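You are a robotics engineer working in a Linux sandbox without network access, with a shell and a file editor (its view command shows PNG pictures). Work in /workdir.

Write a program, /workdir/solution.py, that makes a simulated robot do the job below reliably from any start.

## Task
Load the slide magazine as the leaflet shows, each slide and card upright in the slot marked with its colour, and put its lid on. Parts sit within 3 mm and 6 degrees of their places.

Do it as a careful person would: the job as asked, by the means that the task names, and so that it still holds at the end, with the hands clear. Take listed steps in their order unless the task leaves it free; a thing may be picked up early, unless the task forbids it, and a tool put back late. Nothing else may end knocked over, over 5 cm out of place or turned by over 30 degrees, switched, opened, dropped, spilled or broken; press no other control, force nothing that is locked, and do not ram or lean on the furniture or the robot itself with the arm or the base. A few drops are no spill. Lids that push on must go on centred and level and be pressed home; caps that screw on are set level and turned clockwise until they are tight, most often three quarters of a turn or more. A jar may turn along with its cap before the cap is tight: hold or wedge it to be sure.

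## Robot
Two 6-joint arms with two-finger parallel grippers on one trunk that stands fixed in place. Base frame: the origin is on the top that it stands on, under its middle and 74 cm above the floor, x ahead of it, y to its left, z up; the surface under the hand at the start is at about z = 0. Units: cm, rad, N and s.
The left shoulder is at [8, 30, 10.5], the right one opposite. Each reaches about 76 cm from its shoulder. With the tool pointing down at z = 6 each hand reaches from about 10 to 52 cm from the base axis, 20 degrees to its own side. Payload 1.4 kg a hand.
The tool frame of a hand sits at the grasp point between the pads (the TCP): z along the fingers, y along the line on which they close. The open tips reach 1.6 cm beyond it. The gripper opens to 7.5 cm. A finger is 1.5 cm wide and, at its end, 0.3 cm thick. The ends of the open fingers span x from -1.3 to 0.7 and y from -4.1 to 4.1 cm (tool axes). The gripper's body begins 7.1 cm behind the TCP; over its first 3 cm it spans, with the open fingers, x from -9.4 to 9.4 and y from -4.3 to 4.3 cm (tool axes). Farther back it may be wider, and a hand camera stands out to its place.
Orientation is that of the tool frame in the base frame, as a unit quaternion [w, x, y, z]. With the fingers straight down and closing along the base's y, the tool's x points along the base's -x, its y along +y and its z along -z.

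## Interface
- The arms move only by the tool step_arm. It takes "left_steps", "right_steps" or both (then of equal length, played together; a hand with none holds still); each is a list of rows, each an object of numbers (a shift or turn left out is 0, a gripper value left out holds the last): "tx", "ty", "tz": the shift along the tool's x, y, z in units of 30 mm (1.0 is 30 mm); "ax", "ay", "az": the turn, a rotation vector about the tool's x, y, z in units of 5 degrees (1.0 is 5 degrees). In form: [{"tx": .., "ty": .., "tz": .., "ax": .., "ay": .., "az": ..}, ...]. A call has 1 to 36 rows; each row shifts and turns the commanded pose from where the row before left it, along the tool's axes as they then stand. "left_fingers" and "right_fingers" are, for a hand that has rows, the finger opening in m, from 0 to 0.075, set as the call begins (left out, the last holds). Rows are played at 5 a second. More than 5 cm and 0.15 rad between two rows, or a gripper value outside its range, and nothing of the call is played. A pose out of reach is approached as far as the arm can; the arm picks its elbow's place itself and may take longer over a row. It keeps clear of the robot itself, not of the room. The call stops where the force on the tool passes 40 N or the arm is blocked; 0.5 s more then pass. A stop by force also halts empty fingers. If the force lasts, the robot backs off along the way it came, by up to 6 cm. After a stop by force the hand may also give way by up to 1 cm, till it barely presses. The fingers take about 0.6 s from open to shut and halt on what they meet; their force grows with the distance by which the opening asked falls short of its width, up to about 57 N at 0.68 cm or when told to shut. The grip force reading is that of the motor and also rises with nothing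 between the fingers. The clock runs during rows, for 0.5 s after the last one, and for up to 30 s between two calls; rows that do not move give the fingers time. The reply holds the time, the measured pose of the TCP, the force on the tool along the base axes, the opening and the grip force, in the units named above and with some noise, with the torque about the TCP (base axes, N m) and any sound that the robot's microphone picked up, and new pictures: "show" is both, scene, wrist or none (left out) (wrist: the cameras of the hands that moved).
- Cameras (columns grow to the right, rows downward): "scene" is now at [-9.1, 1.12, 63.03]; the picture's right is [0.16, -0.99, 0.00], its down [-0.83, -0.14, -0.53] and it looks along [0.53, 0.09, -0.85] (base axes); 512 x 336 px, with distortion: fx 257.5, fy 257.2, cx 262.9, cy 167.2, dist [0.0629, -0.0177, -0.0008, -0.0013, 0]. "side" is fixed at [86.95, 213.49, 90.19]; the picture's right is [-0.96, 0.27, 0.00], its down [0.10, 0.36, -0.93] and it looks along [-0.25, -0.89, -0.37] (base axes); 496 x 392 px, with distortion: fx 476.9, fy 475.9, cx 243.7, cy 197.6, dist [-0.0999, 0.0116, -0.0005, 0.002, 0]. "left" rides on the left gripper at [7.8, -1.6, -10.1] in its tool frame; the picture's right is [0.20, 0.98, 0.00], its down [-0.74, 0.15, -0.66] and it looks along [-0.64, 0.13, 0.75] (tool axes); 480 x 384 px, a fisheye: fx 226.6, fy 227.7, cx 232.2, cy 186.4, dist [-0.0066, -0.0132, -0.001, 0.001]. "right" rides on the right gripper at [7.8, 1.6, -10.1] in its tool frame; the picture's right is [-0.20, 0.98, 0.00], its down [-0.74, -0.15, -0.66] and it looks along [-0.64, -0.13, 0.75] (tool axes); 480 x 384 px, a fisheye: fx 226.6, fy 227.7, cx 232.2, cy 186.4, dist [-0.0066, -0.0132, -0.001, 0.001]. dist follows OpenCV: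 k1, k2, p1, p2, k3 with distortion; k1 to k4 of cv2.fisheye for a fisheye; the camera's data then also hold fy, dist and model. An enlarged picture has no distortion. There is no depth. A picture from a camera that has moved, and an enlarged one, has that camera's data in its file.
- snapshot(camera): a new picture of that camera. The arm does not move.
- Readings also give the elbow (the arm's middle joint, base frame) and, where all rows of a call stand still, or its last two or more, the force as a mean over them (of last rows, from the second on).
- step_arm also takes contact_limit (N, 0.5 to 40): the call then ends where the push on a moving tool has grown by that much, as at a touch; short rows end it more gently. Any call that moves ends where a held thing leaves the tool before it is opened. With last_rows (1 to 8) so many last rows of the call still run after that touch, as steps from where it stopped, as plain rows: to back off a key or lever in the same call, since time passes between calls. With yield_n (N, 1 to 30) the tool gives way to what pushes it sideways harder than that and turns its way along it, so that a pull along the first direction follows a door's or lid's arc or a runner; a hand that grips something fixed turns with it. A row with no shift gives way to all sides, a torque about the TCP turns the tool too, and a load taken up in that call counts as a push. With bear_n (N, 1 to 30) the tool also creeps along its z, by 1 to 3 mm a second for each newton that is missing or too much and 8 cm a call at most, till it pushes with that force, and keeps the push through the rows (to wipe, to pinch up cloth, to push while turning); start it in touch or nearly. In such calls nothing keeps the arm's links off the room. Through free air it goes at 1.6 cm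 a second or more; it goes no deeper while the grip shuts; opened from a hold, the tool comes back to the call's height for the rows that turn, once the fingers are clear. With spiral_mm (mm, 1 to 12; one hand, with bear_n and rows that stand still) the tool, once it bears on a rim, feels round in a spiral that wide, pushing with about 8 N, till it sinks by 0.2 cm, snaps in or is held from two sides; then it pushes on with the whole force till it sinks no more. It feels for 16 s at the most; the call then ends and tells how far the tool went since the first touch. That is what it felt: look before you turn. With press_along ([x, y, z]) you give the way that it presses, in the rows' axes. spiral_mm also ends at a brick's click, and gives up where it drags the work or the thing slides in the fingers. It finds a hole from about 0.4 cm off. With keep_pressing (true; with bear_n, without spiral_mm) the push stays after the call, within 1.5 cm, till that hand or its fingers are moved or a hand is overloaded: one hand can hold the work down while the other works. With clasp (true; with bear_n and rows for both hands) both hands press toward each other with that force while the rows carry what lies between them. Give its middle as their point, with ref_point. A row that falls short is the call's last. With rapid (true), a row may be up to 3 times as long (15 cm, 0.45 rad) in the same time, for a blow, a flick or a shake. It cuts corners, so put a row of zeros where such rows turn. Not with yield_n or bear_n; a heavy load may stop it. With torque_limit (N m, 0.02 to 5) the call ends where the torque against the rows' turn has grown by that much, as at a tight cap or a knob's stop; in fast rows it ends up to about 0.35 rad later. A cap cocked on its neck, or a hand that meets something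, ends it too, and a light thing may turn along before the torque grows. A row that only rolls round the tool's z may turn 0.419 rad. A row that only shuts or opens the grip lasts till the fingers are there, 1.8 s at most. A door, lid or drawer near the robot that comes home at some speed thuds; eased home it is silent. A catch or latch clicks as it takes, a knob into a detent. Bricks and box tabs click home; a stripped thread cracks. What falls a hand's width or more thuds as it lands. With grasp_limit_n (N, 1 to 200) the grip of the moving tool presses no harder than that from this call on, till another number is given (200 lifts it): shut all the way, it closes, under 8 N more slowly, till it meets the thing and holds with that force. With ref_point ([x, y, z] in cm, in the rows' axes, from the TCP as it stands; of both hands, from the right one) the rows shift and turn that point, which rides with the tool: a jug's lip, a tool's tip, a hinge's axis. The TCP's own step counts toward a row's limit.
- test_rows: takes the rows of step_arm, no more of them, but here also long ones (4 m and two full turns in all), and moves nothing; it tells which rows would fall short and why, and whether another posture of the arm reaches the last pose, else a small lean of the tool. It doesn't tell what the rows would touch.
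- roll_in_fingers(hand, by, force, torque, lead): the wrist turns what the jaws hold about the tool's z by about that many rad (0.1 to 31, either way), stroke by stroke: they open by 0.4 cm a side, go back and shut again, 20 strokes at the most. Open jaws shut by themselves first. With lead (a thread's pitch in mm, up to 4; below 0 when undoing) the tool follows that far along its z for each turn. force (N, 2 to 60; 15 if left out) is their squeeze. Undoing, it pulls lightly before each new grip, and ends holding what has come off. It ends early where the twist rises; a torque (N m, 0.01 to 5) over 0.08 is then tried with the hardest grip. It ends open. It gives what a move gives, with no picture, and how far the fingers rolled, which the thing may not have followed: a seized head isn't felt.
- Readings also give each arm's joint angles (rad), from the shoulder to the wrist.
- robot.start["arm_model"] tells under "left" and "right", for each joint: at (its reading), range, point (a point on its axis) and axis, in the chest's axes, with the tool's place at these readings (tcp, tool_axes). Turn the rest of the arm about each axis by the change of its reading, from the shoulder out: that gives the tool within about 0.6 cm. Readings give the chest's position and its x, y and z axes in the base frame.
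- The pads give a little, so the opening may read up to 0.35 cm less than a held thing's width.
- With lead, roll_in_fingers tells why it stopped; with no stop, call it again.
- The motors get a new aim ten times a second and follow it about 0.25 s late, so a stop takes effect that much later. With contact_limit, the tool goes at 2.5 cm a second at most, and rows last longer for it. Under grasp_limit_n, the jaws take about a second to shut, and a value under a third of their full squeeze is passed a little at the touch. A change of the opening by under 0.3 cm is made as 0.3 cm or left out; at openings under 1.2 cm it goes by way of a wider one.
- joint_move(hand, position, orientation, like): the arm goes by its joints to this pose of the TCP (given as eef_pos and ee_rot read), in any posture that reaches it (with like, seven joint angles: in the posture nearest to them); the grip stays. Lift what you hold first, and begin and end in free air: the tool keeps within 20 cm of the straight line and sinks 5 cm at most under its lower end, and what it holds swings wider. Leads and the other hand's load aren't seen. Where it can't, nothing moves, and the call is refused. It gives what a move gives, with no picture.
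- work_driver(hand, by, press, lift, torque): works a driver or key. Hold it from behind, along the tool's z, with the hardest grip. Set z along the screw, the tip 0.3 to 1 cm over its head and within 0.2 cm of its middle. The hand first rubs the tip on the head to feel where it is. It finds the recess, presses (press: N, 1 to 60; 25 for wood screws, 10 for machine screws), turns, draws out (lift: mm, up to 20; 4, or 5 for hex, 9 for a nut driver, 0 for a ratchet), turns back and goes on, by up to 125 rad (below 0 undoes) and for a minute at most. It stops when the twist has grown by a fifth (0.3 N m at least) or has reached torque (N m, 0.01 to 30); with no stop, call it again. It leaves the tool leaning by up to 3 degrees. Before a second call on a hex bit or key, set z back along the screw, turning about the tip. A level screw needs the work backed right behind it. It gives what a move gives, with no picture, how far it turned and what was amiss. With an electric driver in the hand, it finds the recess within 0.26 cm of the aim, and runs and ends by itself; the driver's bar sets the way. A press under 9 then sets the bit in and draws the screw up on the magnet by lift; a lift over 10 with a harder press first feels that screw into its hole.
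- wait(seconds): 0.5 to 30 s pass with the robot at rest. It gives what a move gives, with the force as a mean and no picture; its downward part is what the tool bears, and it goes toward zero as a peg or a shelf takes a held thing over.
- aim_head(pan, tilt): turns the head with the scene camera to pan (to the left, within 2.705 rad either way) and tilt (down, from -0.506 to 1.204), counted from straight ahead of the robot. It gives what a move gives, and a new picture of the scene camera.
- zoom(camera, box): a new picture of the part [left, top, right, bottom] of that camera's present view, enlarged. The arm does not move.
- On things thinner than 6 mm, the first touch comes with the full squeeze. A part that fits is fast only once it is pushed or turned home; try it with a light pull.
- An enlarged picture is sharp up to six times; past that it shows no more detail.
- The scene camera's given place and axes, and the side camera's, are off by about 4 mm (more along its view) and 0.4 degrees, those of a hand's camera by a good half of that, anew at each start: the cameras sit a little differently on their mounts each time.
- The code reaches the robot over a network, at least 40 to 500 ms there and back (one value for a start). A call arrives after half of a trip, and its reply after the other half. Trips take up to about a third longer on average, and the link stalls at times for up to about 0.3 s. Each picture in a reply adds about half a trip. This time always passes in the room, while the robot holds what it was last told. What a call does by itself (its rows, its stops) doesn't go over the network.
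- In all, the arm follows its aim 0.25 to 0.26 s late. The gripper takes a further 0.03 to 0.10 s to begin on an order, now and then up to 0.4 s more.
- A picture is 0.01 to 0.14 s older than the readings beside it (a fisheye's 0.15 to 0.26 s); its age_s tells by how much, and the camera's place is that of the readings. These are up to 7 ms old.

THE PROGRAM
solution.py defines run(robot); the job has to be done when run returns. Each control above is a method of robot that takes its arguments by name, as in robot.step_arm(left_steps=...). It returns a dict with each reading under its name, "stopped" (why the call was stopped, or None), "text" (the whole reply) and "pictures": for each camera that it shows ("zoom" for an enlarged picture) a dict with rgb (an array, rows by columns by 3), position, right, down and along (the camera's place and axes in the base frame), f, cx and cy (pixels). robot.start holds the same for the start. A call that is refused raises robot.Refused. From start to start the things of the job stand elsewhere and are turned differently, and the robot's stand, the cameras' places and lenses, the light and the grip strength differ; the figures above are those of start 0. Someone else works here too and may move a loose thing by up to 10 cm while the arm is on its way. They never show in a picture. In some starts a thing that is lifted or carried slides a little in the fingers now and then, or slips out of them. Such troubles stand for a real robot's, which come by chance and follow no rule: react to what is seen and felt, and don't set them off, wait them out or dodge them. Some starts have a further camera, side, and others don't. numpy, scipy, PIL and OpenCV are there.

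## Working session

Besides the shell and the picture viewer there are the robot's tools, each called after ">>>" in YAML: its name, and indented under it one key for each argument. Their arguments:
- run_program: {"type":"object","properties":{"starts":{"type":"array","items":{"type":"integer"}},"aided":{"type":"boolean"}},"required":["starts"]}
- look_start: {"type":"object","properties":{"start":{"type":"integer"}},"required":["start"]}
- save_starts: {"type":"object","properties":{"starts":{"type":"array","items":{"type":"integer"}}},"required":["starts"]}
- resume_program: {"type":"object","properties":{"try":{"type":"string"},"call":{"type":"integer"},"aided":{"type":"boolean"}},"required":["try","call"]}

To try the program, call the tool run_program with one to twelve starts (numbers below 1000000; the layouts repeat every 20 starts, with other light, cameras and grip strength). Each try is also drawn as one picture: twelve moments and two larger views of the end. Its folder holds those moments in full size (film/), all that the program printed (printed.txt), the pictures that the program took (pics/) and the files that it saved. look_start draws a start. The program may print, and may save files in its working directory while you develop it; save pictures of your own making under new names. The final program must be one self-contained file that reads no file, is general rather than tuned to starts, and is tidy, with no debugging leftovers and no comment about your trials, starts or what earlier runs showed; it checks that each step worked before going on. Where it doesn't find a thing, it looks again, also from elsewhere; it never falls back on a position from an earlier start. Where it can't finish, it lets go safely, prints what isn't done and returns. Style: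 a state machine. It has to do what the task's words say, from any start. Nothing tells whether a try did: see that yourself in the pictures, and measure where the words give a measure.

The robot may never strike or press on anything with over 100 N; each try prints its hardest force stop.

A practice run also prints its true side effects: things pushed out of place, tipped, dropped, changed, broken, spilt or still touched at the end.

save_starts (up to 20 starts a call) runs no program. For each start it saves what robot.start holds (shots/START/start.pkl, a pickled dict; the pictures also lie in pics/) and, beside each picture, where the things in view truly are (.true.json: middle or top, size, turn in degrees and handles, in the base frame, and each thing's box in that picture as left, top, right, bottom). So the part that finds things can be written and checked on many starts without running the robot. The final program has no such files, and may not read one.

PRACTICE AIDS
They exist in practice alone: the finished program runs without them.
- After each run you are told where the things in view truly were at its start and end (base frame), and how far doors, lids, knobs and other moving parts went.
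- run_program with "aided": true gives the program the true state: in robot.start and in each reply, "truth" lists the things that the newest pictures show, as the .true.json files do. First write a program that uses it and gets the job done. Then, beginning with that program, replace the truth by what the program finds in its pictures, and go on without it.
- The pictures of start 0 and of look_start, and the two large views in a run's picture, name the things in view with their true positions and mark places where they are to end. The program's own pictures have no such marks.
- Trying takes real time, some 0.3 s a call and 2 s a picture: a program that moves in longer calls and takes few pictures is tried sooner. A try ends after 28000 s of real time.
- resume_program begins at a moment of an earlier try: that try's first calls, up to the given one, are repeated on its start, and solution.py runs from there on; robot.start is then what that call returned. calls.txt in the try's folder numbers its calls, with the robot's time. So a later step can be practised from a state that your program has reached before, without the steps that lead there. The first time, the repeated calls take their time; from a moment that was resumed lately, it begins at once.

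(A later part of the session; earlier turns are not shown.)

```bash
cd /workdir/dev; cat p6_arm.py
```

```text
# ---------------------------------------------------------------- an arm

FRICTION_LAG = np.array([[-6, -16, -19, -13, -11, -9], [6, 14, 12, 11, 13, 10]]) / 1000
ODD_LAG = np.array([8, 18, 16, 22, 16, 16]) / 1000
STICK_SLIP = np.array([2.0, 3.0, 3.5, 2.5, 2.5, 2.5]) / 1000
STIFFNESS = np.array([80, 85, 82, 15, 10, 10.0])
SWING, SHOULDER = np.eye(6)[:2]
ROW_UNITS = np.r_[[3.0] * 3, [np.radians(5)] * 3]
ARM_ERRORS = np.diag(np.r_[[0.025, 0.025, 0.025, 0.04, 0.03, 0.03], [0.3] * 3, [0.008] * 3, [3e-4, 3e-4, 1e-3],
                           [0.001, 0.001]] ** 2)
WOBBLE = np.diag(np.array([0.0015, 0.0012, 0.0012, 0.002, 0.002, 0.002]) ** 2)


class Trouble(Exception):
    """A step didn't work."""


class Arm:
    """Moves one arm along joint paths, making up for its friction and for the errors of its readings."""

    def __init__(self, robot, hand, belief):
        self.robot, self.hand, self.belief = robot, hand, belief
        self.chain, self.wide = Chain(robot.start, hand), Picture(robot.start["pictures"][hand])
        self.keys = [(hand, "errors"), (hand, "wobble"), (hand, "fingers")]
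        for key, spread in zip(self.keys, (ARM_ERRORS, WOBBLE, spread_of(0.25, 0.3))):
            belief.renew(key, spread)
        self.lag, self.way, self.held = FRICTION_LAG.copy(), np.zeros(6), None
        self.take(robot.start)
        self.aim, self.in_step, self.tuned = self.read, False, False

    @property
    def doubt(self):
        """About how far off its camera may be, in cm and in degrees."""
        return 0.5 if self.tuned else 2.5

    def find_fingers(self):
        """Learns from a picture at rest how the camera sits on the hand."""
        self.take(self.robot.wait(seconds=1))
        self.wide = Picture(self.robot.snapshot(camera=self.hand)["pictures"][self.hand])
        self.chain.camera = inv(self.chain.forward(self.read)) @ self.wide.T
        sight = self.keys, lambda: inv(self.lens)
        T, _, spread = self.belief.expect(*sight)
        match = Fitter(self.wide, fingers_shape(self.opening), T).find(spread)
        if match.score > 0.5:
            self.belief.learn(*sight, match)

    def distrust(self, times=12):
        """Allows for the larger errors of its readings in an unusual posture."""
        self.belief.loosen(self.keys[1], times * WOBBLE)

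    def take(self, reply):
        self.reply, self.opening = reply, reply[self.hand + "_opening"]
        q = np.array(reply[self.hand + "_joint angles"])[JOINTS]
        off = reply[self.hand + "_eef_pos"] - self.chain.forward(q)[:3, 3]
        self.read = q + np.linalg.pinv(self.chain.jacobian(q)[:3], 0.05) @ off

    def offsets(self, q):
        """True less read joint angles: fixed errors, sag under the arm's weight, and play in the gears."""
        errors = self.belief[self.keys[0]]
        *joints, (tcp, _) = self.chain.frames(q)
        out = np.zeros(np.shape(q)) + errors[:6] + self.belief[self.keys[1]]
        for j, (p, _) in enumerate(joints):
            out[..., j + 1] += errors[12 + j] * (np.linalg.norm((tcp - p)[..., :2], axis=-1) - (30, 30, 8)[j])
        out[..., [0, 4]] += (errors[15:] - [0.0025, 0.0014]) * self.way[[0, 4]]
        return out

    @property
    def mount(self):
        """The true tool frame, in the one that the chain gives."""
        return self.chain.camera @ twist(self.belief[self.keys[0]][6:12]) @ inv(self.lens)

    @property
    def lens(self):
        """The camera in the true tool frame."""
        return twist(self.belief[self.keys[2]]) @ self.chain.camera

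    @property
    def q(self):
        return self.read + self.offsets(self.read)

    @property
    def T(self):
        return self.chain.forward(self.q) @ self.mount

    @property
    def eye(self):
        return self.T @ self.lens

    def solve(self, T):
        """True joint angles for these poses of the tool, and their room to the limits."""
        q, room = self.chain.inverse(T @ inv(self.mount))
        return q, np.where(room > -0.3, self.room(q), room)

    def room(self, q):
        return self.chain.room(q - self.offsets(q))

    def raised(self, T, least, most):
        """The pose T raised by most, or by as much as the arm can reach."""
        heights = np.arange(max(most, least + 0.1), least, -0.5)
        room = self.solve(np.array([shift(0, 0, height) @ T for height in heights]))[1]
        return shift(0, 0, heights[room > 0.07].max(initial=least)) @ T

    def line(self, *poses, step=0.5):
        """The joint path along straight lines from where the tool is through these poses."""
        out = [self.T]
        for T in poses:
            A, (cm, rad) = out[-1], apart(out[-1], T)
            out += [between(A, T, s) for s in np.linspace(0, 1, 2 + int(max(cm, 25 * rad) / step))[1:]]
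        return self.solve(np.array(out))[0]

    def sync(self):
        """Sets the commanded pose, which a stop or a swerve leaves unknown, to where the arm is."""
        self.aim = np.clip(self.read, self.chain.limits[:, 0] + 0.03, self.chain.limits[:, 1] - 0.03)
        T = self.chain.forward(self.aim)
        quaternion = np.roll(Rotation.from_matrix(T[:3, :3]).as_quat(), 1)
        self.take(self.robot.joint_move(hand=self.hand, position=T[:3, 3].tolist(), orientation=quaternion.tolist()))
        self.belief.renew(self.keys[1], WOBBLE)
        self.in_step = True

    def rows(self, path, speed):
        """Commanded joint angles, row by row, along a path of true ones."""
        path = np.where(np.ptp(path, axis=0) > 1e-6, path - self.offsets(path), self.read)
        poses = self.chain.forward(path)
        steps = np.array([apart(A, B) for A, B in zip(poses, poses[1:])]) * [1, 27]
        along = np.r_[0, np.cumsum(np.maximum(steps.max(1), 25 * np.abs(np.diff(path, axis=0)).max(1)) + 1e-9)]
        count = int(np.ceil(along[-1] / speed))
        if count > 2:
            paces = np.minimum(1, (np.minimum(np.arange(count + 2), np.arange(count + 2)[::-1]) + 1) / 2.6)
        else:
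            paces = np.ones(count)
        at = np.cumsum(paces) / paces.sum() * along[-1]
        wanted = np.stack([np.interp(at, along, path[:, j]) for j in range(6)], 1)
        lag, last, aims = self.aim - self.read, self.read, []
        lag = np.where(np.abs(wanted - last).max(0) < 0.001, np.clip(lag, *0.5 * self.lag), lag)
        for q in wanted:
            change = np.where(np.abs(q - last) < 0.001, 0, q - last)
            lag = np.where(change > 0, np.maximum(lag, self.lag[1]), lag)
            lag = np.where(change < 0, np.minimum(lag, self.lag[0]), lag)
            lag = np.where(np.abs(q - self.read) > 0.012, np.clip(lag, *self.lag), lag)
            self.way, last = np.clip(self.way + change / 0.003, -1, 1), last + change
            aims.append(last + lag)
        return aims + aims[-1:] * 2

    def play(self, wanted, **options):
        """Sends the rows that take the commanded pose through these joint angles."""
        aims = [self.aim]
        for aim in np.clip(wanted, self.chain.limits[:, 0] + 0.005, self.chain.limits[:, 1] - 0.005):
            cm, rad = apart(self.chain.forward(aims[-1]), self.chain.forward(aim))
            aims += list(np.linspace(aims[-1], aim, 2 + int(max(cm / 4.2, rad / 0.13)))[1:])
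        aims = aims[1:]
        for first in range(0, len(aims), 36):
            poses = self.chain.forward(np.array([self.aim, *aims[first:first + 36]]))
            rows = [dict(zip(("tx", "ty", "tz", "ax", "ay", "az"), (untwist(inv(A) @ B) / ROW_UNITS).tolist()))
                    for A, B in zip(poses, poses[1:])]
            self.take(self.robot.step_arm(**{self.hand + "_steps": rows}, **options))
            self.aim = aims[first:first + 36][-1]
            if self.reply["stopped"]:
                self.aim, self.in_step = self.read, False
                raise Trouble(f"the {self.hand} arm was stopped: {self.reply['stopped']}")

    def follow(self, path, speed=3.0, opening=None, **options):
        """Follows a path of true joint angles at speed cm a row."""
        before = self.read
        if opening is not None:
            options[self.hand + "_fingers"] = opening / 100
        self.play(self.rows(path, speed), **options)
        if np.abs(self.aim - self.read).max() > 0.1:
            self.in_step = False
            raise Trouble(f"the {self.hand} arm is held up")
        moved = self.read - before
        self.belief.renew(self.keys[1], WOBBLE, keep=0.97 * np.exp(-np.abs(moved).max() / 0.4))
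        for side, sign in enumerate((-1, 1)):
            surprise = (self.aim - self.read - self.lag[side]) * (sign * moved > 0.02) * (self.way == sign)
            self.lag[side] += 0.3 * np.clip(surprise, -0.004, 0.004)
            self.in_step &= (np.abs(surprise) < ODD_LAG).all()

    def go(self, *poses, speed=1.0, **options):
        self.follow(self.line(*poses), speed, **options)

    def nudge(self, T, point, speed=0.5, **options):
        """Moves toward the pose T with as few joints as will do, for each one that breaks loose adds an error."""
        q = self.q
        J = self.chain.jacobian(q)
        J[:3] += np.cross(J[3:].T, apply(self.T, point) - self.chain.forward(q)[:3, 3]).T
        J /= np.array([0.08, 0.08, 0.2, 0.02, 0.02, 0.025])[:, None]
        want, choices = J @ (self.solve(T)[0] - q), []
        for used in grid(*[[0, 1]] * 6)[1:]:
            change = np.linalg.lstsq(J * used, want, rcond=None)[0]
            cost = ((J @ change - want) ** 2).sum() + ((J * used * STICK_SLIP) ** 2).sum()
            choices.append((cost + 9 * (self.chain.room(self.read + change) < 0.02), change))
        self.follow(np.linspace(q, q + min(choices, key=lambda o: o[0])[1], 4), speed, **options)

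    def lever(self, q, point):
        """How far a point of the tool is from the shoulder, seen from above."""
        return np.hypot(*(apply(self.chain.forward(q) @ self.mount, point) - self.chain.frames(q)[0][0])[:2])

    def dip(self, point, down):
        """Lowers a point of the tool by the shoulder alone: friction holds the other joints, so it keeps its course."""
        self.follow(np.linspace(self.q, self.q + SHOULDER * down / self.lever(self.q, point), 4), 0.3)

    def strain(self):
        """By how much more the shoulder trails its command than friction makes it."""
        return self.aim[1] - self.read[1] - self.lag[1, 1]

    def push(self, force):
        """Bears down with the fingertips, by commanding each joint as far on as it gives under that force."""
        J, tool = self.chain.jacobian(self.read), self.chain.forward(self.read)[:3, 2]
        give = -force * (J[:3] + np.cross(J[3:].T, TIP * tool).T)[2] / 100 / STIFFNESS
        self.play([*np.linspace(self.aim, self.read + give, 4)[1:], self.read + give])
        self.belief.renew(self.keys[1], 4 * WOBBLE)

    def miss(self, T, point):
        """How far the tool is from the pose T, in cm at a point of it; height and tilt count for less."""
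        away = turn_of(self.T[:3, :3] @ T[:3, :3].T)
        return np.linalg.norm(np.r_[(apply(self.T, point) - apply(T, point)) * [1, 1, 0.35], 2.5 * away])

    def settle(self, T, point, within, tries=5):
        for _ in range(tries):
            if self.miss(T, point) > within:
                self.nudge(T, point)

    def grip(self, opening, rows=3, **options):
        self.play([self.aim] * rows, **{self.hand + "_fingers": opening / 100}, **options)

    def let_go(self, opening):
        self.held = None
        self.grip(min(opening, 7.5))

    def faces(self, T):
        """Whether the place T lies well within the view of the hand's camera."""
        x, y, z = (inv(self.eye) @ T)[:3, 3]
        return np.hypot(x / 1.4, y) < z

    def picture(self, points=None):
        """A picture of the hand's camera: enlarged to show these points, or else the whole view."""
        if points is None:
            picture = Picture(self.robot.snapshot(camera=self.hand)["pictures"][self.hand])
        else:
            box = self.wide.frame(apply(inv(self.eye), points))
            picture = Picture(self.robot.zoom(camera=self.hand, box=box)["pictures"]["zoom"])
        read = self.chain.inverse(picture.T @ inv(self.chain.camera))[0]
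        if np.abs(read - self.read).max() < 0.05:
            self.read = read
        return picture

    def boxes(self):
        """What of the hand may hide things from its camera."""
        T, gap = self.T, self.opening / 2
        boxes = [Box.spanning((x, side * gap * (gap > 0.3), z), (0.75, side * (gap + thick), -7)) for side in (-1, 1)
                 for x, thick, z in ((-0.6, 0.3, 1.5), (-1.4, 0.5, 0.3), (-2.6, 0.8, -1.3), (-4.5, 1.5, -3.2))]
        return [box.at(T) for box in boxes + [Box.spanning((-9.4, -4.3, -11), (1.4, 4.3, -6.6))]]

    def balls(self, q, opening=None):
        """Centres and radii of the balls that fill the arm: with what it holds, or else at the given opening."""
        hand = self.chain.hand_balls(self.opening if opening is None else opening)
        if self.held and opening is None:
            filling = self.held.shape.filling()
            hand = np.vstack([hand, np.c_[apply(self.held.local, filling[:, :3]), filling[:, 3]]])
        return self.chain.balls(q, np.c_[apply(self.mount, hand[:, :3]), hand[:, 3]])


class Head:
    """The scene camera."""

    keys, doubt = ["head"], 0.4

    def __init__(self, robot, belief):
        self.robot, self.belief = robot, belief
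        self.wide = Picture(robot.start["pictures"]["scene"])
        belief.renew("head", spread_of([0.4, 0.4, 0.7], 0.4))

    @property
    def eye(self):
        return self.wide.T @ twist(self.belief["head"])

    def aim(self, pan, tilt):
        reply = self.robot.aim_head(pan=float(np.clip(pan, -2.6, 2.6)), tilt=float(np.clip(tilt, 0, 1.2)))
        self.wide = Picture(reply["pictures"]["scene"])
        self.belief.loosen("head", spread_of(0.02, 0.05))

    def faces(self, T):
        """It can turn to any place below it."""
        return T[2, 3] < self.eye[2, 3]

    def picture(self, points=None):
        """The whole view as the head turned, or one enlarged to show these points; it turns to them if it has to."""
        if points is None:
            return self.wide
        if not self.wide.inside(self.wide.project(points), 8).all():
            x, y, z = points.mean(0) - self.eye[:3, 3]
            self.aim(np.arctan2(y, x), np.arctan2(-z, np.hypot(x, y)))
        box = self.wide.frame(apply(inv(self.eye), points))
        return Picture(self.robot.zoom(camera="scene", box=box)["pictures"]["zoom"])
```

```bash
cd /workdir/dev; cat p7_cell.py
```

```text
# ---------------------------------------------------------------- the work place

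STANDING = spread_of([1.2, 1.2, 0.01], [0.03, 0.03, 6])
JOSTLED = spread_of([0.08, 0.08, 0], [0, 0, 0.4])
IN_GROOVE = carried(spread_of([0.16, 0.03, 0.02], [0.7, 0.3, 0.4]), shift(0, 0, 2))
CRUISE, BACK_WALL, REACH = 7.8, 33, 70
PARKED, LOOKOUT = np.array([[0.0, -0.45, 1.35, 0.9, np.pi / 2, 0.0], [0.0, -0.2, 1.6, 1.42, np.pi / 2, 0.0]])
DOWNWARD = [R for R in Rotation.random(3000, 0).as_matrix() if R[2, 2] < -0.62]
POST = [Box.spanning((-5.2, -5.2, 0), (5.2, 5.2, 5.5)), Box(pose(turn([0, -0.2, 0]), (-6, 0, 32)), (2.6, 2.6, 33))]


def berth(radius, other):
    """The room that is kept between two balls of different arms; it is least between their fingertips."""
    return 0.35 * (radius + other)


class Cell:
    """The robot and the things round it: looking at them, and moving between them."""

    def __init__(self, robot):
        self.robot, self.belief, self.things, self.leaflet, self.magazine = robot, Belief(), [], None, None
        self.head, self.overview, self.random = Head(robot, self.belief), None, np.random.default_rng(0)
        self.arms = [Arm(robot, hand, self.belief) for hand in ("left", "right")]

    def other(self, arm):
        return self.arms[1 - self.arms.index(arm)]

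    def hiding(self, viewer, shown):
        """The boxes, in the camera's frame, that may hide the things to be shown."""
        boxes = [box for thing in self.things if thing not in shown for box in thing.boxes()]
        if viewer is self.head:
            balls = [ball for arm in self.arms for ball in zip(*arm.balls(arm.q))]
            boxes += [Box(shift(*centre), [0.8 * radius] * 3) for centre, radius in balls if radius > 2]
        else:
            boxes += [box for arm in self.arms if arm is viewer or arm.held in shown for box in arm.boxes()]
        back = inv(viewer.eye)
        return [box.at(back).grown(-0.02) for box in boxes]

    def outline(self, thing):
        """The shape to look for, and the things in it; a rack counts with its slides."""
        slides = [other for other in self.things if other.holder is thing and thing.name == "rack"]
        return loaded(thing.shape, [(s.name, s.local) for s in slides]) if slides else thing.shape, [thing] + slides

    def see(self, viewer, picture, thing, least, doubt=None):
        """Learns from a picture where a thing is, which may have moved within doubt; tells whether it was there."""
        sight = viewer.keys + thing.keys, lambda: inv(viewer.eye) @ thing.T
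        (T, _, spread), (shape, shown) = self.belief.expect(*sight), self.outline(thing)
        fitter = Fitter(picture, shape, T, self.hiding(viewer, shown))
        match = fitter.find(spread)
        away = untwist(inv(T) @ match.T)
        unlikely = away @ np.linalg.solve(spread, away) > 30
        if doubt is not None:
            moved = fitter.find(spread + doubt)
            away = untwist(inv(T) @ moved.T)
            lead = -0.05 if unlikely else max(0.07, 0.015 * away @ np.linalg.solve(spread + doubt, away))
            if moved.score > max(least, match.score - 0.03) and moved.merit > match.merit + lead:
                if apart(T, moved.T)[0] > 4 * max(1, viewer.doubt):
                    return False
                self.belief.loosen(thing, 2 * doubt)
                match = moved
        if match.score > least:
            self.belief.learn(*sight, match)
        return match.score > least

    def on_table(self, points):
        """Whether the first view of the table showed its top at these points."""
        uv = self.overview.project(points * [1, 1, 0])
        shades = self.overview.sample(uv) / self.overview.cast() / TOP
        return self.overview.inside(uv).all() and (np.ptp(shades, axis=1) < 0.22 * shades.mean(1)).all()

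    def solids(self, things):
        """The boxes of the robot's trunk and of these things."""
        feet = [Box(shift(*arm.chain.foot), (4.2, 4.2, 7)) for arm in self.arms]
        return POST + feet + [box for thing in things for box in thing.boxes()]

    def obstacles(self, arm, things):
        boxes = self.solids([thing for thing in things if thing.holder is not arm])
        if self.leaflet:
            wall = Box.spanning((-90, BACK_WALL, 0), (90, 60, 120)).at(self.leaflet.T)
            boxes += [box.grown(0.8) for box in self.leaflet.boxes()] + [wall]
        return boxes

    def clearance(self, arm, q, things=(), floor=0.0, opening=None, alone=False):
        """The least gap (cm) round the arm at these joint angles; the upper arm's foot is left out."""
        centres, radii = arm.balls(q, opening)
        own, own_radii = centres[..., :5, :], radii[:5]
        centres, radii = centres[..., 2:, :], radii[2:]
        gaps = centres[..., 2] - floor
        low, high = centres.reshape(-1, 3).min(0) - 9, centres.reshape(-1, 3).max(0) + 9
        for box in self.obstacles(arm, things):
            corners = box.corners()
            if (corners.max(0) > low).all() and (corners.min(0) < high).all():
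                gaps = np.minimum(gaps, box.distance(centres))
        other = self.other(arm)
        for centre, radius in zip(*other.balls(PARKED if alone else other.q)):
            if (centre > low - radius).all() and (centre < high + radius).all():
                gaps = np.minimum(gaps, np.linalg.norm(centres - centre, axis=-1) - radius - berth(radius, radii))
        inner = np.linalg.norm(centres[..., 11:, None, :] - own[..., None, :, :], axis=-1) - own_radii - 2.2
        gaps[..., 11:] = np.minimum(gaps[..., 11:], inner.min(-1))
        return (gaps - radii).min(-1)

    def free(self, arm, T):
        q, room = arm.solve(T)
        return room > 0.05 and self.clearance(arm, q, self.things) > 0.3

    def route(self, arm, goal, opening):
        """A short joint path to the goal that keeps, where it can, above all that stands on the table."""
        start, random = arm.q, np.random.default_rng(0)

        def gaps(path):
            return np.array([25 * arm.room(path), self.clearance(arm, path, self.things, opening=opening),
                             self.clearance(arm, path, floor=CRUISE, opening=opening)])

        def judge(vias):
            way = np.array([start, *vias, goal])
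            path = np.vstack([np.linspace(a, b, 2 + int(np.abs(b - a).max() / 0.05))[:-1] for a, b in zip(way, way[1:])]
                             + [goal])
            away = np.abs(path[:, None] - [start, goal]).max(-1)
            wanted = np.minimum(1.2, (ends[:, None] - 0.3 + np.multiply.outer([5, 6, 3], away)).min(-1))
            lack = np.maximum(wanted - gaps(path), 0).max(1)
            return lack @ [5, 5, 1] + 2 * np.linalg.norm(np.diff(way, axis=0), axis=1).sum(), lack, vias, path

        ends = gaps(np.array([start, goal]))
        cost, lack, vias, path = judge(np.linspace(start, goal, 5)[[1, 3]])
        for attempt in range(400):
            if not lack.any():
                break
            upward = np.array([0, -0.5, 0, -0.2, 0, 0]) * (attempt % 2)
            aside = random.normal(size=6) * [0.2, 0.4, 0.5, 0.6, 0.4, 0.2] + upward
            trial = judge(vias + np.outer(random.choice([0, 1, 1], 2), aside) * random.uniform(0.2, 1) ** 2)
            if trial[0] < cost:
                cost, lack, vias, path = trial
        if lack[:2].max() > 0.6 or ends[:2, 1].min() < -0.5:
            raise Trouble(f"the {arm.hand} arm finds no free way")
        return path

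    def travel(self, arm, goal, opening=None):
        """Goes to the goal; once more, if the arm has got out of step with its commands on the way."""
        for _ in range(2):
            if not arm.in_step:
                arm.sync()
            arm.follow(self.route(arm, goal, opening), opening=opening)
            if arm.in_step:
                break

    def park(self, *arms):
        for arm in arms:
            if np.abs(PARKED - arm.q).max() > 0.2:
                self.travel(arm, PARKED)

    def lookouts(self):
        """Brings one camera after another to a view of the table."""
        for pan in (0, 0.7, -0.7):
            self.head.aim(pan, 1.0)
            yield self.head
        for arm in self.arms:
            for swing in (-0.9, 0, 0.9):
                if self.clearance(arm, LOOKOUT + swing * SWING, self.things) > 3:
                    self.travel(arm, LOOKOUT + swing * SWING)
                    yield arm
            self.park(arm)

    def vacant(self, viewer, points, things):
        """Whether these points lie outside the things and aren't hidden by an arm."""
        return np.all([seen(apply(inv(viewer.eye), points), self.hiding(viewer, self.things))]
                      + [thing.boxes()[0].distance(points) > 2 for thing in things], axis=0)

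    def seek(self, name, shape, avoid, margin=3.3, yaw=6):
        """Looks for a thing from one place after another, and gives its pose."""
        for viewer in self.lookouts():
            picture, eye, leads = viewer.picture(), viewer.eye, []
            spread = spread_of([1.5, 1.5, viewer.doubt], [viewer.doubt, viewer.doubt, yaw])
            for T in sweep(picture, eye, shape, lambda points: self.vacant(viewer, points, avoid), 6, margin):
                match = Fitter(picture, shape, inv(eye) @ T).find(spread, keep=1, tries=1000)
                leads.append((match.merit, levelled(eye @ match.T)))
            for _, T in sorted(leads, key=lambda lead: -lead[0])[:3]:
                if not viewer.faces(T):
                    continue
                close = viewer.picture(apply(T, shape.corners() * 1.15))
                ways = [Fitter(close, shape, inv(viewer.eye) @ T @ F).find(spread) for F in (np.eye(4), HALF_TURN)]
                best = max(ways, key=lambda m: m.merit)
                if best.score > 0.45 and best.colour > 0.4:
                    T = levelled(viewer.eye @ best.T)
                    self.park(*self.arms)
                    return T
        raise Trouble(f"the {name} isn't in sight")

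    def viewpoints(self, arm, place):
        """Joint angles at which the hand points at a place from above, and the directions from there to its camera."""
        poses = np.array([pose(R, place - back * R[:, 2]) for R in DOWNWARD for back in (14, 20)])
        (q, room), ways = arm.solve(poses), (poses @ arm.lens)[:, :3, 3] - place
        ways /= np.linalg.norm(ways, axis=1, keepdims=True)
        good = (room > 0.12) & (ways[:, 2] > 0.6) & (self.clearance(arm, q, self.things, 6, 7.5, alone=True) > 2)
        good &= apply(inv(self.leaflet.T), arm.balls(q)[0])[..., 1].max(1) < BACK_WALL - 13
        return q[good], ways[good]

    def round_about(self, place):
        """Brings the head's camera, then that of the nearer hand, to views of a place from different sides."""
        self.park(*self.arms)
        yield self.head
        views = {arm: self.viewpoints(arm, place) for arm in self.arms}
        arm = max(views, key=lambda arm: len(views[arm][0]) * (1 + 2 * arm.tuned))
        (q, ways), used = views[arm], [self.head.eye[:3, 3] - place]
        for _ in range(min(4, len(q))):
            alike = (ways @ np.transpose(used) / np.linalg.norm(used, axis=1)).max(1)
            best = np.argmin(alike + 0.03 * np.abs(q - arm.q).max(1))
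            used.append(ways[best])
            self.travel(arm, q[best], 7.5)
            arm.distrust()
            yield arm

    def berths(self, part):
        """The poses in which a part may stand in other things, each with that thing."""
        return [(holder.T @ T, holder) for holder in self.things for T in part.berths.get(holder.name, ())]

    def in_reach(self, place):
        near = min(np.hypot(*(place - arm.chain.foot)[:2]) for arm in self.arms)
        return near < REACH and apply(inv(self.leaflet.T), place)[1] < BACK_WALL - 8

    def scan(self, part, place, radius):
        """How surely a lost part rests within a radius of a place, and its pose there."""
        place, others, views = np.r_[place[:2], 2], [thing for thing in self.things if thing is not part], []
        for viewer in self.round_about(place):
            picture = viewer.picture(place + radius * grid([-0.8, 0.8], [-0.8, 0.8], [0]))
            for thing in others:
                if not thing.holder and thing.boxes()[0].distance(place) < radius:
                    self.see(viewer, picture, thing, 0.35)
            board = [box.at(inv(viewer.eye)) for box in self.leaflet.boxes()]
            views.append(View(picture, viewer.eye, self.hiding(viewer, [part]) + board))
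        solids = self.solids([thing for thing in others if thing is not self.magazine])
        ground = Ground(place, solids + [box.at(self.magazine.T) for box in MAGAZINE_WALLS], part.shape)
        berths = np.array([T for T, _ in self.berths(part) if np.linalg.norm(T[:3, 3] - place) < radius + 2])
        finds = [Scanner(part.shape, face, views, ground).find(stance, berths, radius) for stance, face in part.stances]
        return max(((sureness * self.in_reach(T[:3, 3]), T) for sureness, T in finds), key=lambda find: find[0])

    def seek_lost(self, part):
        """Looks for a part where it was lost and then farther off; gives its pose if it was found."""
        finds, radius = [], 8 + part.shape.corners().max()
        ring = part.lost + about(2, np.arange(6) * np.pi / 3)[:, 0] * 1.5 * radius
        for place in [part.lost, *filter(self.in_reach, ring)]:
            sureness, T = self.scan(part, place, radius)
            if sureness > 0.06 and (sureness < 0.25 or np.hypot(*(T[:2, 3] - place[:2])) > 0.7 * radius):
                finds.append(self.scan(part, T[:3, 3], 0.65 * radius))
            finds.append((sureness, T))
            sureness, T = max(finds, key=lambda find: find[0])
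            if sureness > 0.14:
                break
        return T if sureness > 0.07 else None

    def lay(self, part, T):
        """Takes a part to rest at about the pose T: in a berth or flat on the table, if it nearly does."""
        stances = [stance @ way for stance, face in part.stances for way in face.turns]
        rests = self.berths(part) + [(levelled(T @ inv(stance)) @ stance, None) for stance in stances]
        rest, holder = min(rests, key=lambda rest: np.hypot(*apart(rest[0], T) * np.array([1, 4])))
        if (np.array(apart(rest, T)) > (0.7, 0.14)).any():
            part.put(T, spread_of(0.3, 3))
        elif holder:
            part.put(inv(holder.T) @ rest, 4 * IN_GROOVE, holder)
        else:
            part.put(rest, carried(spread_of([0.3, 0.3, 0.05], [1, 1, 3]), pose(rest[:3, :3])))
```

```bash
cd /workdir/dev; cat p8_plan.py
```

```text
# ---------------------------------------------------------------- parts, grips and plans

PADS, DRAWN_BACK = shift(0, 0, 1), shift(0, 0, -6)
TILTS = np.radians(np.arange(-45, 76, 5))
STANDING_UP, LYING = shift(z=SLIDE[2]), pose(turn([np.pi / 2, 0, 0]), (0, 0, SLIDE[1]))
ON_A_CORNER = STANDING_UP @ pose(turn([0, np.pi / 4, 0]))
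ON_ITS_SIDE, UPSIDE_DOWN = pose(turn([0, np.pi / 2, 0]), (-2.8, 0, 3.3)), pose(turn([0, np.pi, 0]), (0, 0, 7.18))
KEELED_OVER = shift(0.6) @ pose(turn([0, 0.53, 0])) @ shift(-0.6) @ UPSIDE_DOWN
AIMS = (((0, 0), (0, 0), (0.1, 0.1), (-0.1, -0.1), (0.1, -0.1), (-0.1, 0.1)),
        ((0, 0), (0, 0), (0, 0.2), (0, -0.2), (0.2, 0), (-0.2, 0)))


class Grip:
    """A way to hold a part that is in some stance on the table.

    The fingertips reach down to a frame above the table, tilted about the line that they close on.
    """

    def __init__(self, stance, frame, tilt, width, opening, force, cost):
        R = turn([0, tilt, 0]) @ np.diag([1.0, -1, -1])
        self.T = inv(stance) @ frame @ pose(R, 0.65 * abs(np.sin(tilt)) * UP - R @ (0.08, 0, TIP))
        self.stance, self.upright, self.lying = stance, stance[2, 2] > 0.9, abs(stance[2, 1]) > 0.9
        self.width, self.opening, self.force, self.cost = width, opening, force, cost + (tilt - 0.2) ** 2

    def spread(self, cm, degrees):
        """The spread of a held part's pose that goes with this spread between the pads; one that lay may be skew."""
        return carried(spread_of(cm, degrees) + spread_of(0, [3, 0, 0]) * self.lying, inv(self.T @ PADS))

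    def lifted(self, T, height):
        """The part's pose T, raised as nearly straight up as the gap between the fingers leads."""
        across = (T @ self.T)[:3, 1]
        return shift(*height * (UP - across[2] * across) / np.sqrt(1.0001 - across[2] ** 2)) @ T


def families(stance, frame, *rest, along=0.0):
    """Two families of grips, with the camera on either side; those of one family differ only in their tilt."""
    return [[Grip(stance, side @ shift(along), tilt, *rest) for tilt in TILTS] for side in (frame, frame @ HALF_TURN)]


class Part(Thing):
    """A thing that goes to its seat on the magazine.

    Heights are those of its foot above the seat: at clear it moves freely, at mouth it enters, and at free it is let
    go. It comes down by way of the heights and side steps in descent, which keep it off the slides that are in.
    After a fall it rests in about one of its stances, or stands in a berth of some thing; lost is where to look for it.
    """

    def __init__(self, *thing):
        super().__init__(*thing)
        self.status, self.failed, self.hitches = "waiting", [], 0
        self.origin, self.lost, self.fallen = None, None, False

    @property
    def title(self):
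        return self.name if self.name in ("lid", "card") else self.name + " slide"

    @property
    def loose(self):
        """Whether it may be at any turn: it has fallen, or is in a hand."""
        return self.fallen or isinstance(self.holder, Arm)

    def surroundings(self, margin):
        return apply(self.T, self.shape.boxes[0].grown(margin).corners())

    def rise(self, T):
        """How far it has to be lifted from the pose T to pass over everything."""
        return CRUISE + 0.4 - apply(T, self.shape.corners())[:, 2].min()


class Slide(Part):
    foot, clear, mouth, free, descent = np.array([0, 0, -SLIDE[2]]), 3.7, 2.0, 1.0, ((4.3, -1.4), (3.7, -0.6))
    seating_force, seated = 3, carried(spread_of([0.06, 0.03, 0.03], [1.2, 0.5, 0.5]), shift(0, 0, 1.6))
    berths = {"magazine": np.vstack([slot(k) @ ON_EACH_EDGE for k in range(len(ORDER))]),
              "rack": np.vstack([shift(x, y, z + SLIDE[2]) @ ON_EACH_EDGE
                                 for y, z in GROOVES for x in np.arange(-15, 15, 0.3)])}

    def __init__(self, belief, k, *place):
        super().__init__(belief, ORDER[k], slide_shape(ORDER[k]), *place)
        self.seat = slot(k)
        self.stances = [(stance, slide_face(self.name)) for stance in (LYING, STANDING_UP, ON_A_CORNER)]

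    def sequels(self, way, ways):
        """The ways in which it can be taken on from the table: it only stands between fingers on its faces."""
        return [way] if way.grips[0].width < 1 else []

    def grips(self):
        """By its faces or its sides, at the top or, if loose, anywhere; in the magazine, with the fingers close."""
        edges = STANDING_UP @ ON_EACH_EDGE[:4 if self.loose else 1]
        if isinstance(self.holder, Thing) and self.holder.name == "magazine":
            return [grips for stance in edges for grips in families(stance, shift(z=3.9), 0.3, 1.3, 30, 0)]
        grips, (force, cost) = [], (3, 6) if self.name == "card" else (15, 3)
        for stance in edges:
            grips += families(stance, shift(z=3.9), 0.3, 2.4, 30, 0)
            grips += families(stance, shift(z=3.9), 0.3, 2.4, 30, 0.4, along=1.5)
        grips += families(STANDING_UP, shift(z=3.8) @ QUARTER_TURN, 5.0, 7.0, force, cost)
        tall = np.ptp(self.shape.corners()[:, 2])
        for stance, z in product((LYING, LYING @ HALF_TURN) if self.loose else (), (-0.4, 0.1)):
            for y in (-1.2, 0, 1.2):
                grips += families(stance, flat(0, y, np.pi / 2, z), 5.0, 6.6, force, 3 + z + abs(y) / 3)
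            grips += families(stance, shift(0, SLIDE[2] - tall / 2, z), tall, tall + 1.6, force, 4 + z)
        return grips


class Lid(Part):
    foot, clear, mouth, free, descent, seat = np.zeros(3), 5.6, 1.4, 0.45, ((5.6, 0.0),), LID_SEAT
    seating_force, seated = 25, spread_of([0.04, 0.04, 0.3], [1.5, 2, 0.4])
    stances = [(stance, lid_top()) for stance in (np.eye(4), UPSIDE_DOWN, KEELED_OVER)] + [(ON_ITS_SIDE, lid_side())]
    berths = {}

    def sequels(self, way, ways):
        return ways if way.grips[0].upright else []

    def grips(self):
        """By its bar; if loose, also across a wall from the rim to the top, or by a wall at the rim."""
        grips = families(np.eye(4), shift(z=5.85) @ QUARTER_TURN, 1.2, 4.0, 50, 0)
        grips += families(np.eye(4), shift(z=5.85), 5.0, 7.5, 50, 0.6)
        for way in (np.eye(4), HALF_TURN) if self.loose else ():
            for y in (-4, 4):
                grips += families(ON_ITS_SIDE @ way, flat(0, y, np.pi / 2, 5.2), 5.6, 7.5, 40, 1.5)
            for frame in (flat(3.2, 0, np.pi / 2, 5.7), shift(0, 6.25, 5.7)):
                grips += [family[:19] for family in families(UPSIDE_DOWN @ way, frame, 0.22, 3.0, 30, 2)]
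        return grips


class Plan:
    """An arm takes a part by a grip to a seat: on a base, on the table, or in the air. Another plan may follow.

    A plan with no seat just lifts the part.
    """

    def __init__(self, arm, part, grip, base, seat, cost):
        self.arm, self.part, self.grip, self.base, self.seat = arm, part, grip, base, seat
        self.cost, self.then, self.in_air, self.tries, self.taps = cost, None, False, 0, 0

    def taking(self, height=0.0):
        return self.grip.lifted(self.part.T, height) @ self.grip.T

    def held(self):
        """The part's pose in the tool frame, as it is or as it will be."""
        return self.part.local if self.part.holder is self.arm else inv(self.grip.T)

    def placing(self, height=0.0, aside=0.0, along=0.0):
        return (self.base.T if self.base else np.eye(4)) @ shift(along, aside, height) @ self.seat @ inv(self.held())

    def foot(self):
        """The held part's foot, in the tool frame."""
        return apply(self.part.local, self.part.foot)

    def offset(self):
        """Where the held part's foot is from its place, along the axes of the base."""
        away = apply(self.arm.T, self.foot()) - apply(self.placing(), self.foot())
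        return away @ self.base.T[:3, :3] if self.base else away

    def hover(self):
        """The tool's pose from which a dip takes the part's foot through the mouth of its seat, at this try's aim."""
        arm = self.arm
        q = arm.solve(self.placing(self.part.mouth, *AIMS[self.part.hitches % 2][self.tries]))[0]
        return arm.chain.forward(q - SHOULDER * max(0.018, 0.5 / arm.lever(q, self.foot()))) @ arm.mount

    def lower(self, goal):
        """Lowers the held part to this height in a few dips, unless it catches; after the first try, more firmly."""
        arm, mouth = self.arm, self.part.mouth
        lever = arm.lever(arm.q, self.foot())
        for _ in range(5):
            _, aside, height = self.offset()
            if height < goal + 0.25 or self.base and abs(aside) > 0.45:
                break
            if height > mouth or lever > 28:
                arm.dip(self.foot(), height - max(goal, min(mouth - 0.01 * lever, height - 0.02 * lever)))
            else:
                arm.nudge(self.placing(max(goal, height - 0.5)), self.foot(), 0.15)
            if arm.strain() > (0.028 if self.tries else 0.015):
                break

    def leave(self):
        """From now on the part is taken to stand in its seat."""
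        self.part.put(self.seat, self.part.seated, self.base)
        self.part.status, self.part.fallen = "placed", False

    def close(self):
        """Shuts the fingers; from now on the part is taken to lie between them."""
        arm, part, grip = self.arm, self.part, self.grip
        arm.grip(0, 6, grasp_limit_n=grip.force)
        if not self.holds():
            raise Trouble(f"the fingers missed the {part.title}")
        off = untwist(inv(arm.T @ PADS) @ self.taking() @ PADS) * [1, 0, 1, 0, 1, 0]
        part.put(PADS @ twist(off) @ inv(grip.T @ PADS), grip.spread([0.1, 0.01, 0.08], [0.3, 0.8, 0.3]), arm)
        arm.held, part.hitches = part, 0

    def holds(self):
        return abs(self.arm.opening + 0.02 - 0.98 * self.grip.width) < 0.12 + 0.05 * self.grip.width


class Way:
    """What it costs one arm to handle a part with each grip of a family; one may be that of a plan under way."""

    def __init__(self, cell, part, arm, grips, plan):
        self.cell, self.part, self.arm, self.grips = cell, part, arm, grips
        mine = plan and plan.arm is arm
        self.holding = np.where([mine and np.allclose(grip.T, plan.grip.T) for grip in grips], 0, np.inf)
        self.tools = np.array([grip.T if cost else inv(plan.held()) for grip, cost in zip(grips, self.holding)])
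        self.others = [thing for thing in cell.things if thing is not part]
        self.seats, magazine = (part.seat, part.seat @ HALF_TURN), cell.magazine.T
        far = max(0, np.linalg.norm(magazine[:3, 3] - arm.chain.foot) - 40) / 10
        places = [magazine @ shift(0, aside, height) for height, aside in ((part.free + 0.5, 0), part.descent[0])]
        self.seating = np.full((2, len(grips)), np.inf)
        if grips[0].upright:
            self.seating = np.array([self.effort(places @ seat, grips[0].width) for seat in self.seats])
            self.seating += far + 0.5 * (not arm.tuned)

    def effort(self, poses, opening):
        """How hard it is to hold the part at these poses, and to lift it from the last one over everything."""
        top = shift(0, 0, self.part.rise(poses[-1])) @ poses[-1]
        q, room = self.arm.solve(np.array([T @ self.tools for T in (*poses, top)]))
        gap, reached = np.full(room.shape, -1.0), room > 0
        if reached.any():
            gap[reached] = self.cell.clearance(self.arm, q[reached], self.others, opening=opening, alone=True)
        barred = (room < 0.02) | (gap < -0.4) if self.arm.held else (room < 0.06) | (gap < 0)
        cost = np.where(barred, np.inf, 0.05 / np.maximum(room, 0.01) + 0.3 / np.maximum(gap + 0.2, 0.05))
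        return cost[:-1].max(0) + np.minimum(0.3 * cost[-1], 1.5)

    def taking(self, T):
        failed = [plan.grip.T for plan in self.part.failed if plan.arm is self.arm]
        costs = [grip.cost + 0.5 * sum(apart(grip.T, other)[1] < 0.2 for other in failed) for grip in self.grips]
        return self.effort((T, self.grips[0].lifted(T, 3)), self.grips[0].opening) + costs

    def onward(self, costs):
        """The best plan to the part's seat, where each grip has cost this much so far."""
        total = self.seating + costs
        seat, grip = np.unravel_index(total.argmin(), total.shape)
        return Plan(self.arm, self.part, self.grips[grip], self.cell.magazine, self.seats[seat], total.min())

    def lifting(self, costs):
        return Plan(self.arm, self.part, self.grips[costs.argmin()], None, None, costs.min())

    def stopovers(self, costs):
        """Plans that stand the part on the bare table, in easy reach."""
        chain, boxes = self.arm.chain, self.cell.obstacles(self.arm, self.others)
        stance = self.grips[0].stance
        half = np.abs(apply(stance, self.part.shape.corners())).max(0)[:2] + 2
        footprint = grid(*np.outer(half, np.linspace(-1, 1, 5)), [0])
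        swings, yaws = chain.side * np.arange(-0.8, 1.1, 0.2), np.arange(8) * np.pi / 4
        for reach, swing, yaw in grid([24, 30, 36, 42], swings, yaws):
            spot = flat(*chain.foot[:2], swing) @ flat(reach, 0, yaw)
            points, spot = apply(spot, footprint), spot @ stance
            if all(box.distance(points).min() > 1 for box in boxes) and self.cell.on_table(points):
                total = costs + self.taking(spot)
                if total.min() < np.inf:
                    yield Plan(self.arm, self.part, self.grips[total.argmin()], None, spot, total.min())


def cheapest(plans):
    return min(plans, key=lambda plan: plan.cost)


def possible(plans):
    """The plans that can be carried out, the cheapest first."""
    return sorted((plan for plan in plans if plan.cost < np.inf), key=lambda plan: plan.cost)


def meeting_places(cell, giver):
    """Poses of a tool, between the arms, in which it can hold a part out and draw back; and their joint angles."""
    points = cell.random.uniform([24, -14, 13], [42, 14, 27], (5000, 3))
    poses = pose(Rotation.random(len(points), cell.random).as_matrix(), points)
    q, room = giver.solve(np.array([poses, poses @ DRAWN_BACK]))
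    good = np.flatnonzero((room.min(0) > 0.2) & (poses[:, 2, 2] < 0.2))
    good = good[cell.clearance(giver, q[:, good], cell.things, CRUISE, alone=True).min(0) > 1]
    return poses[good], q[0, good]


def hand_overs(cell, plan, ways):
    """Plans that pass the part from the grip of a plan to the other hand, one for each of its ways that will do."""
    giver, taker, part = plan.arm, cell.other(plan.arm), plan.part
    poses, holding = meeting_places(cell, giver)
    (theirs, radii), poses = giver.balls(holding, plan.grip.opening), poses @ plan.held()
    others = [thing for thing in cell.things if thing is not part]
    for way in [way for way in ways if way.arm is taker and len(poses)]:
        offers, onward = [], way.seating.min(0) if way.grips[0].upright else np.zeros(len(way.grips))
        for k in np.flatnonzero(onward < np.inf)[::1 if way.grips[0].upright else 3]:
            grip = way.grips[k]
            q, room = taker.solve(np.array([poses @ grip.T, poses @ grip.T @ DRAWN_BACK]))
            costs = np.where(room.min(0) > 0.15, 0.1 / room.min(0) + 0.05 * poses[:, 2, 3], np.inf)
            best = np.argsort(costs)[:6]
            mine, sizes = taker.balls(q[0, best], grip.opening)
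            gaps = np.linalg.norm(mine[:, :, None] - theirs[best, None], axis=-1) - sizes[:, None] - radii
            gaps = np.minimum((gaps - berth(sizes[:, None], radii)).min((1, 2)),
                              cell.clearance(taker, q[:, best], others, CRUISE, grip.opening, alone=True).min(0))
            costs = np.where(gaps > 0, costs[best] + 0.3 / (np.abs(gaps) + 0.2), np.inf) + grip.cost + onward[k]
            offers.append(Plan(giver, part, plan.grip, None, poses[best[costs.argmin()]], costs.min()))
            offers[-1].in_air, offers[-1].then = True, Plan(taker, part, grip, None, None, 0)
        yield from possible(offers)[:1]


def relays(cell, plan, ways, starts):
    """Plans that lead, by passing the part from hand to hand, to a grip in which it can be seated."""
    seating = [way for way in ways if way.seating.min() < np.inf]
    if plan:
        direct = list(hand_overs(cell, plan, seating))
        if direct:
            return direct
        steps = hand_overs(cell, plan, [way for way in ways if not way.grips[0].upright])
    else:
        steps = [way.lifting(starts[way]) for way in ways]
    steps = possible(steps)[:20] if seating else []
    for step in steps:
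        step.cost += min((offer.cost for offer in hand_overs(cell, step.then or step, seating)), default=20)
    return steps


def best_plan(cell, part, plan=None, final=True):
    """The best plan for a part, from where it stands or from the grip of a plan; if not final, just to the table.

    A part that has had several hitches in one grip is taken anew, if that can be done.
    """
    ways = [Way(cell, part, arm, grips, plan) for arm in cell.arms for grips in part.grips()]
    starts = {way: way.holding if plan else way.taking(part.T) for way in ways}
    direct = possible(way.onward(starts[way]) for way in ways if final)
    plans = [] if plan and part.hitches % 3 == 2 else direct[:1]
    if not plans or plans[0].grip.cost > 2.5:
        for way in ways:
            sequels = [sequel for sequel in part.sequels(way, ways) if sequel.seating.min() < np.inf]
            for stop in way.stopovers(starts[way]) if starts[way].min() < np.inf and (sequels or not final) else ():
                if final:
                    stop.then = cheapest(sequel.onward(sequel.taking(stop.seat)) for sequel in sequels)
                    stop.cost += stop.then.cost
                plans.append(stop)
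    plans = possible(plans) or possible(relays(cell, plan, ways, starts) if final else []) or direct
    if not plans:
        raise Trouble(f"the {part.title} can't be brought to its place")
    return plans[0]
```

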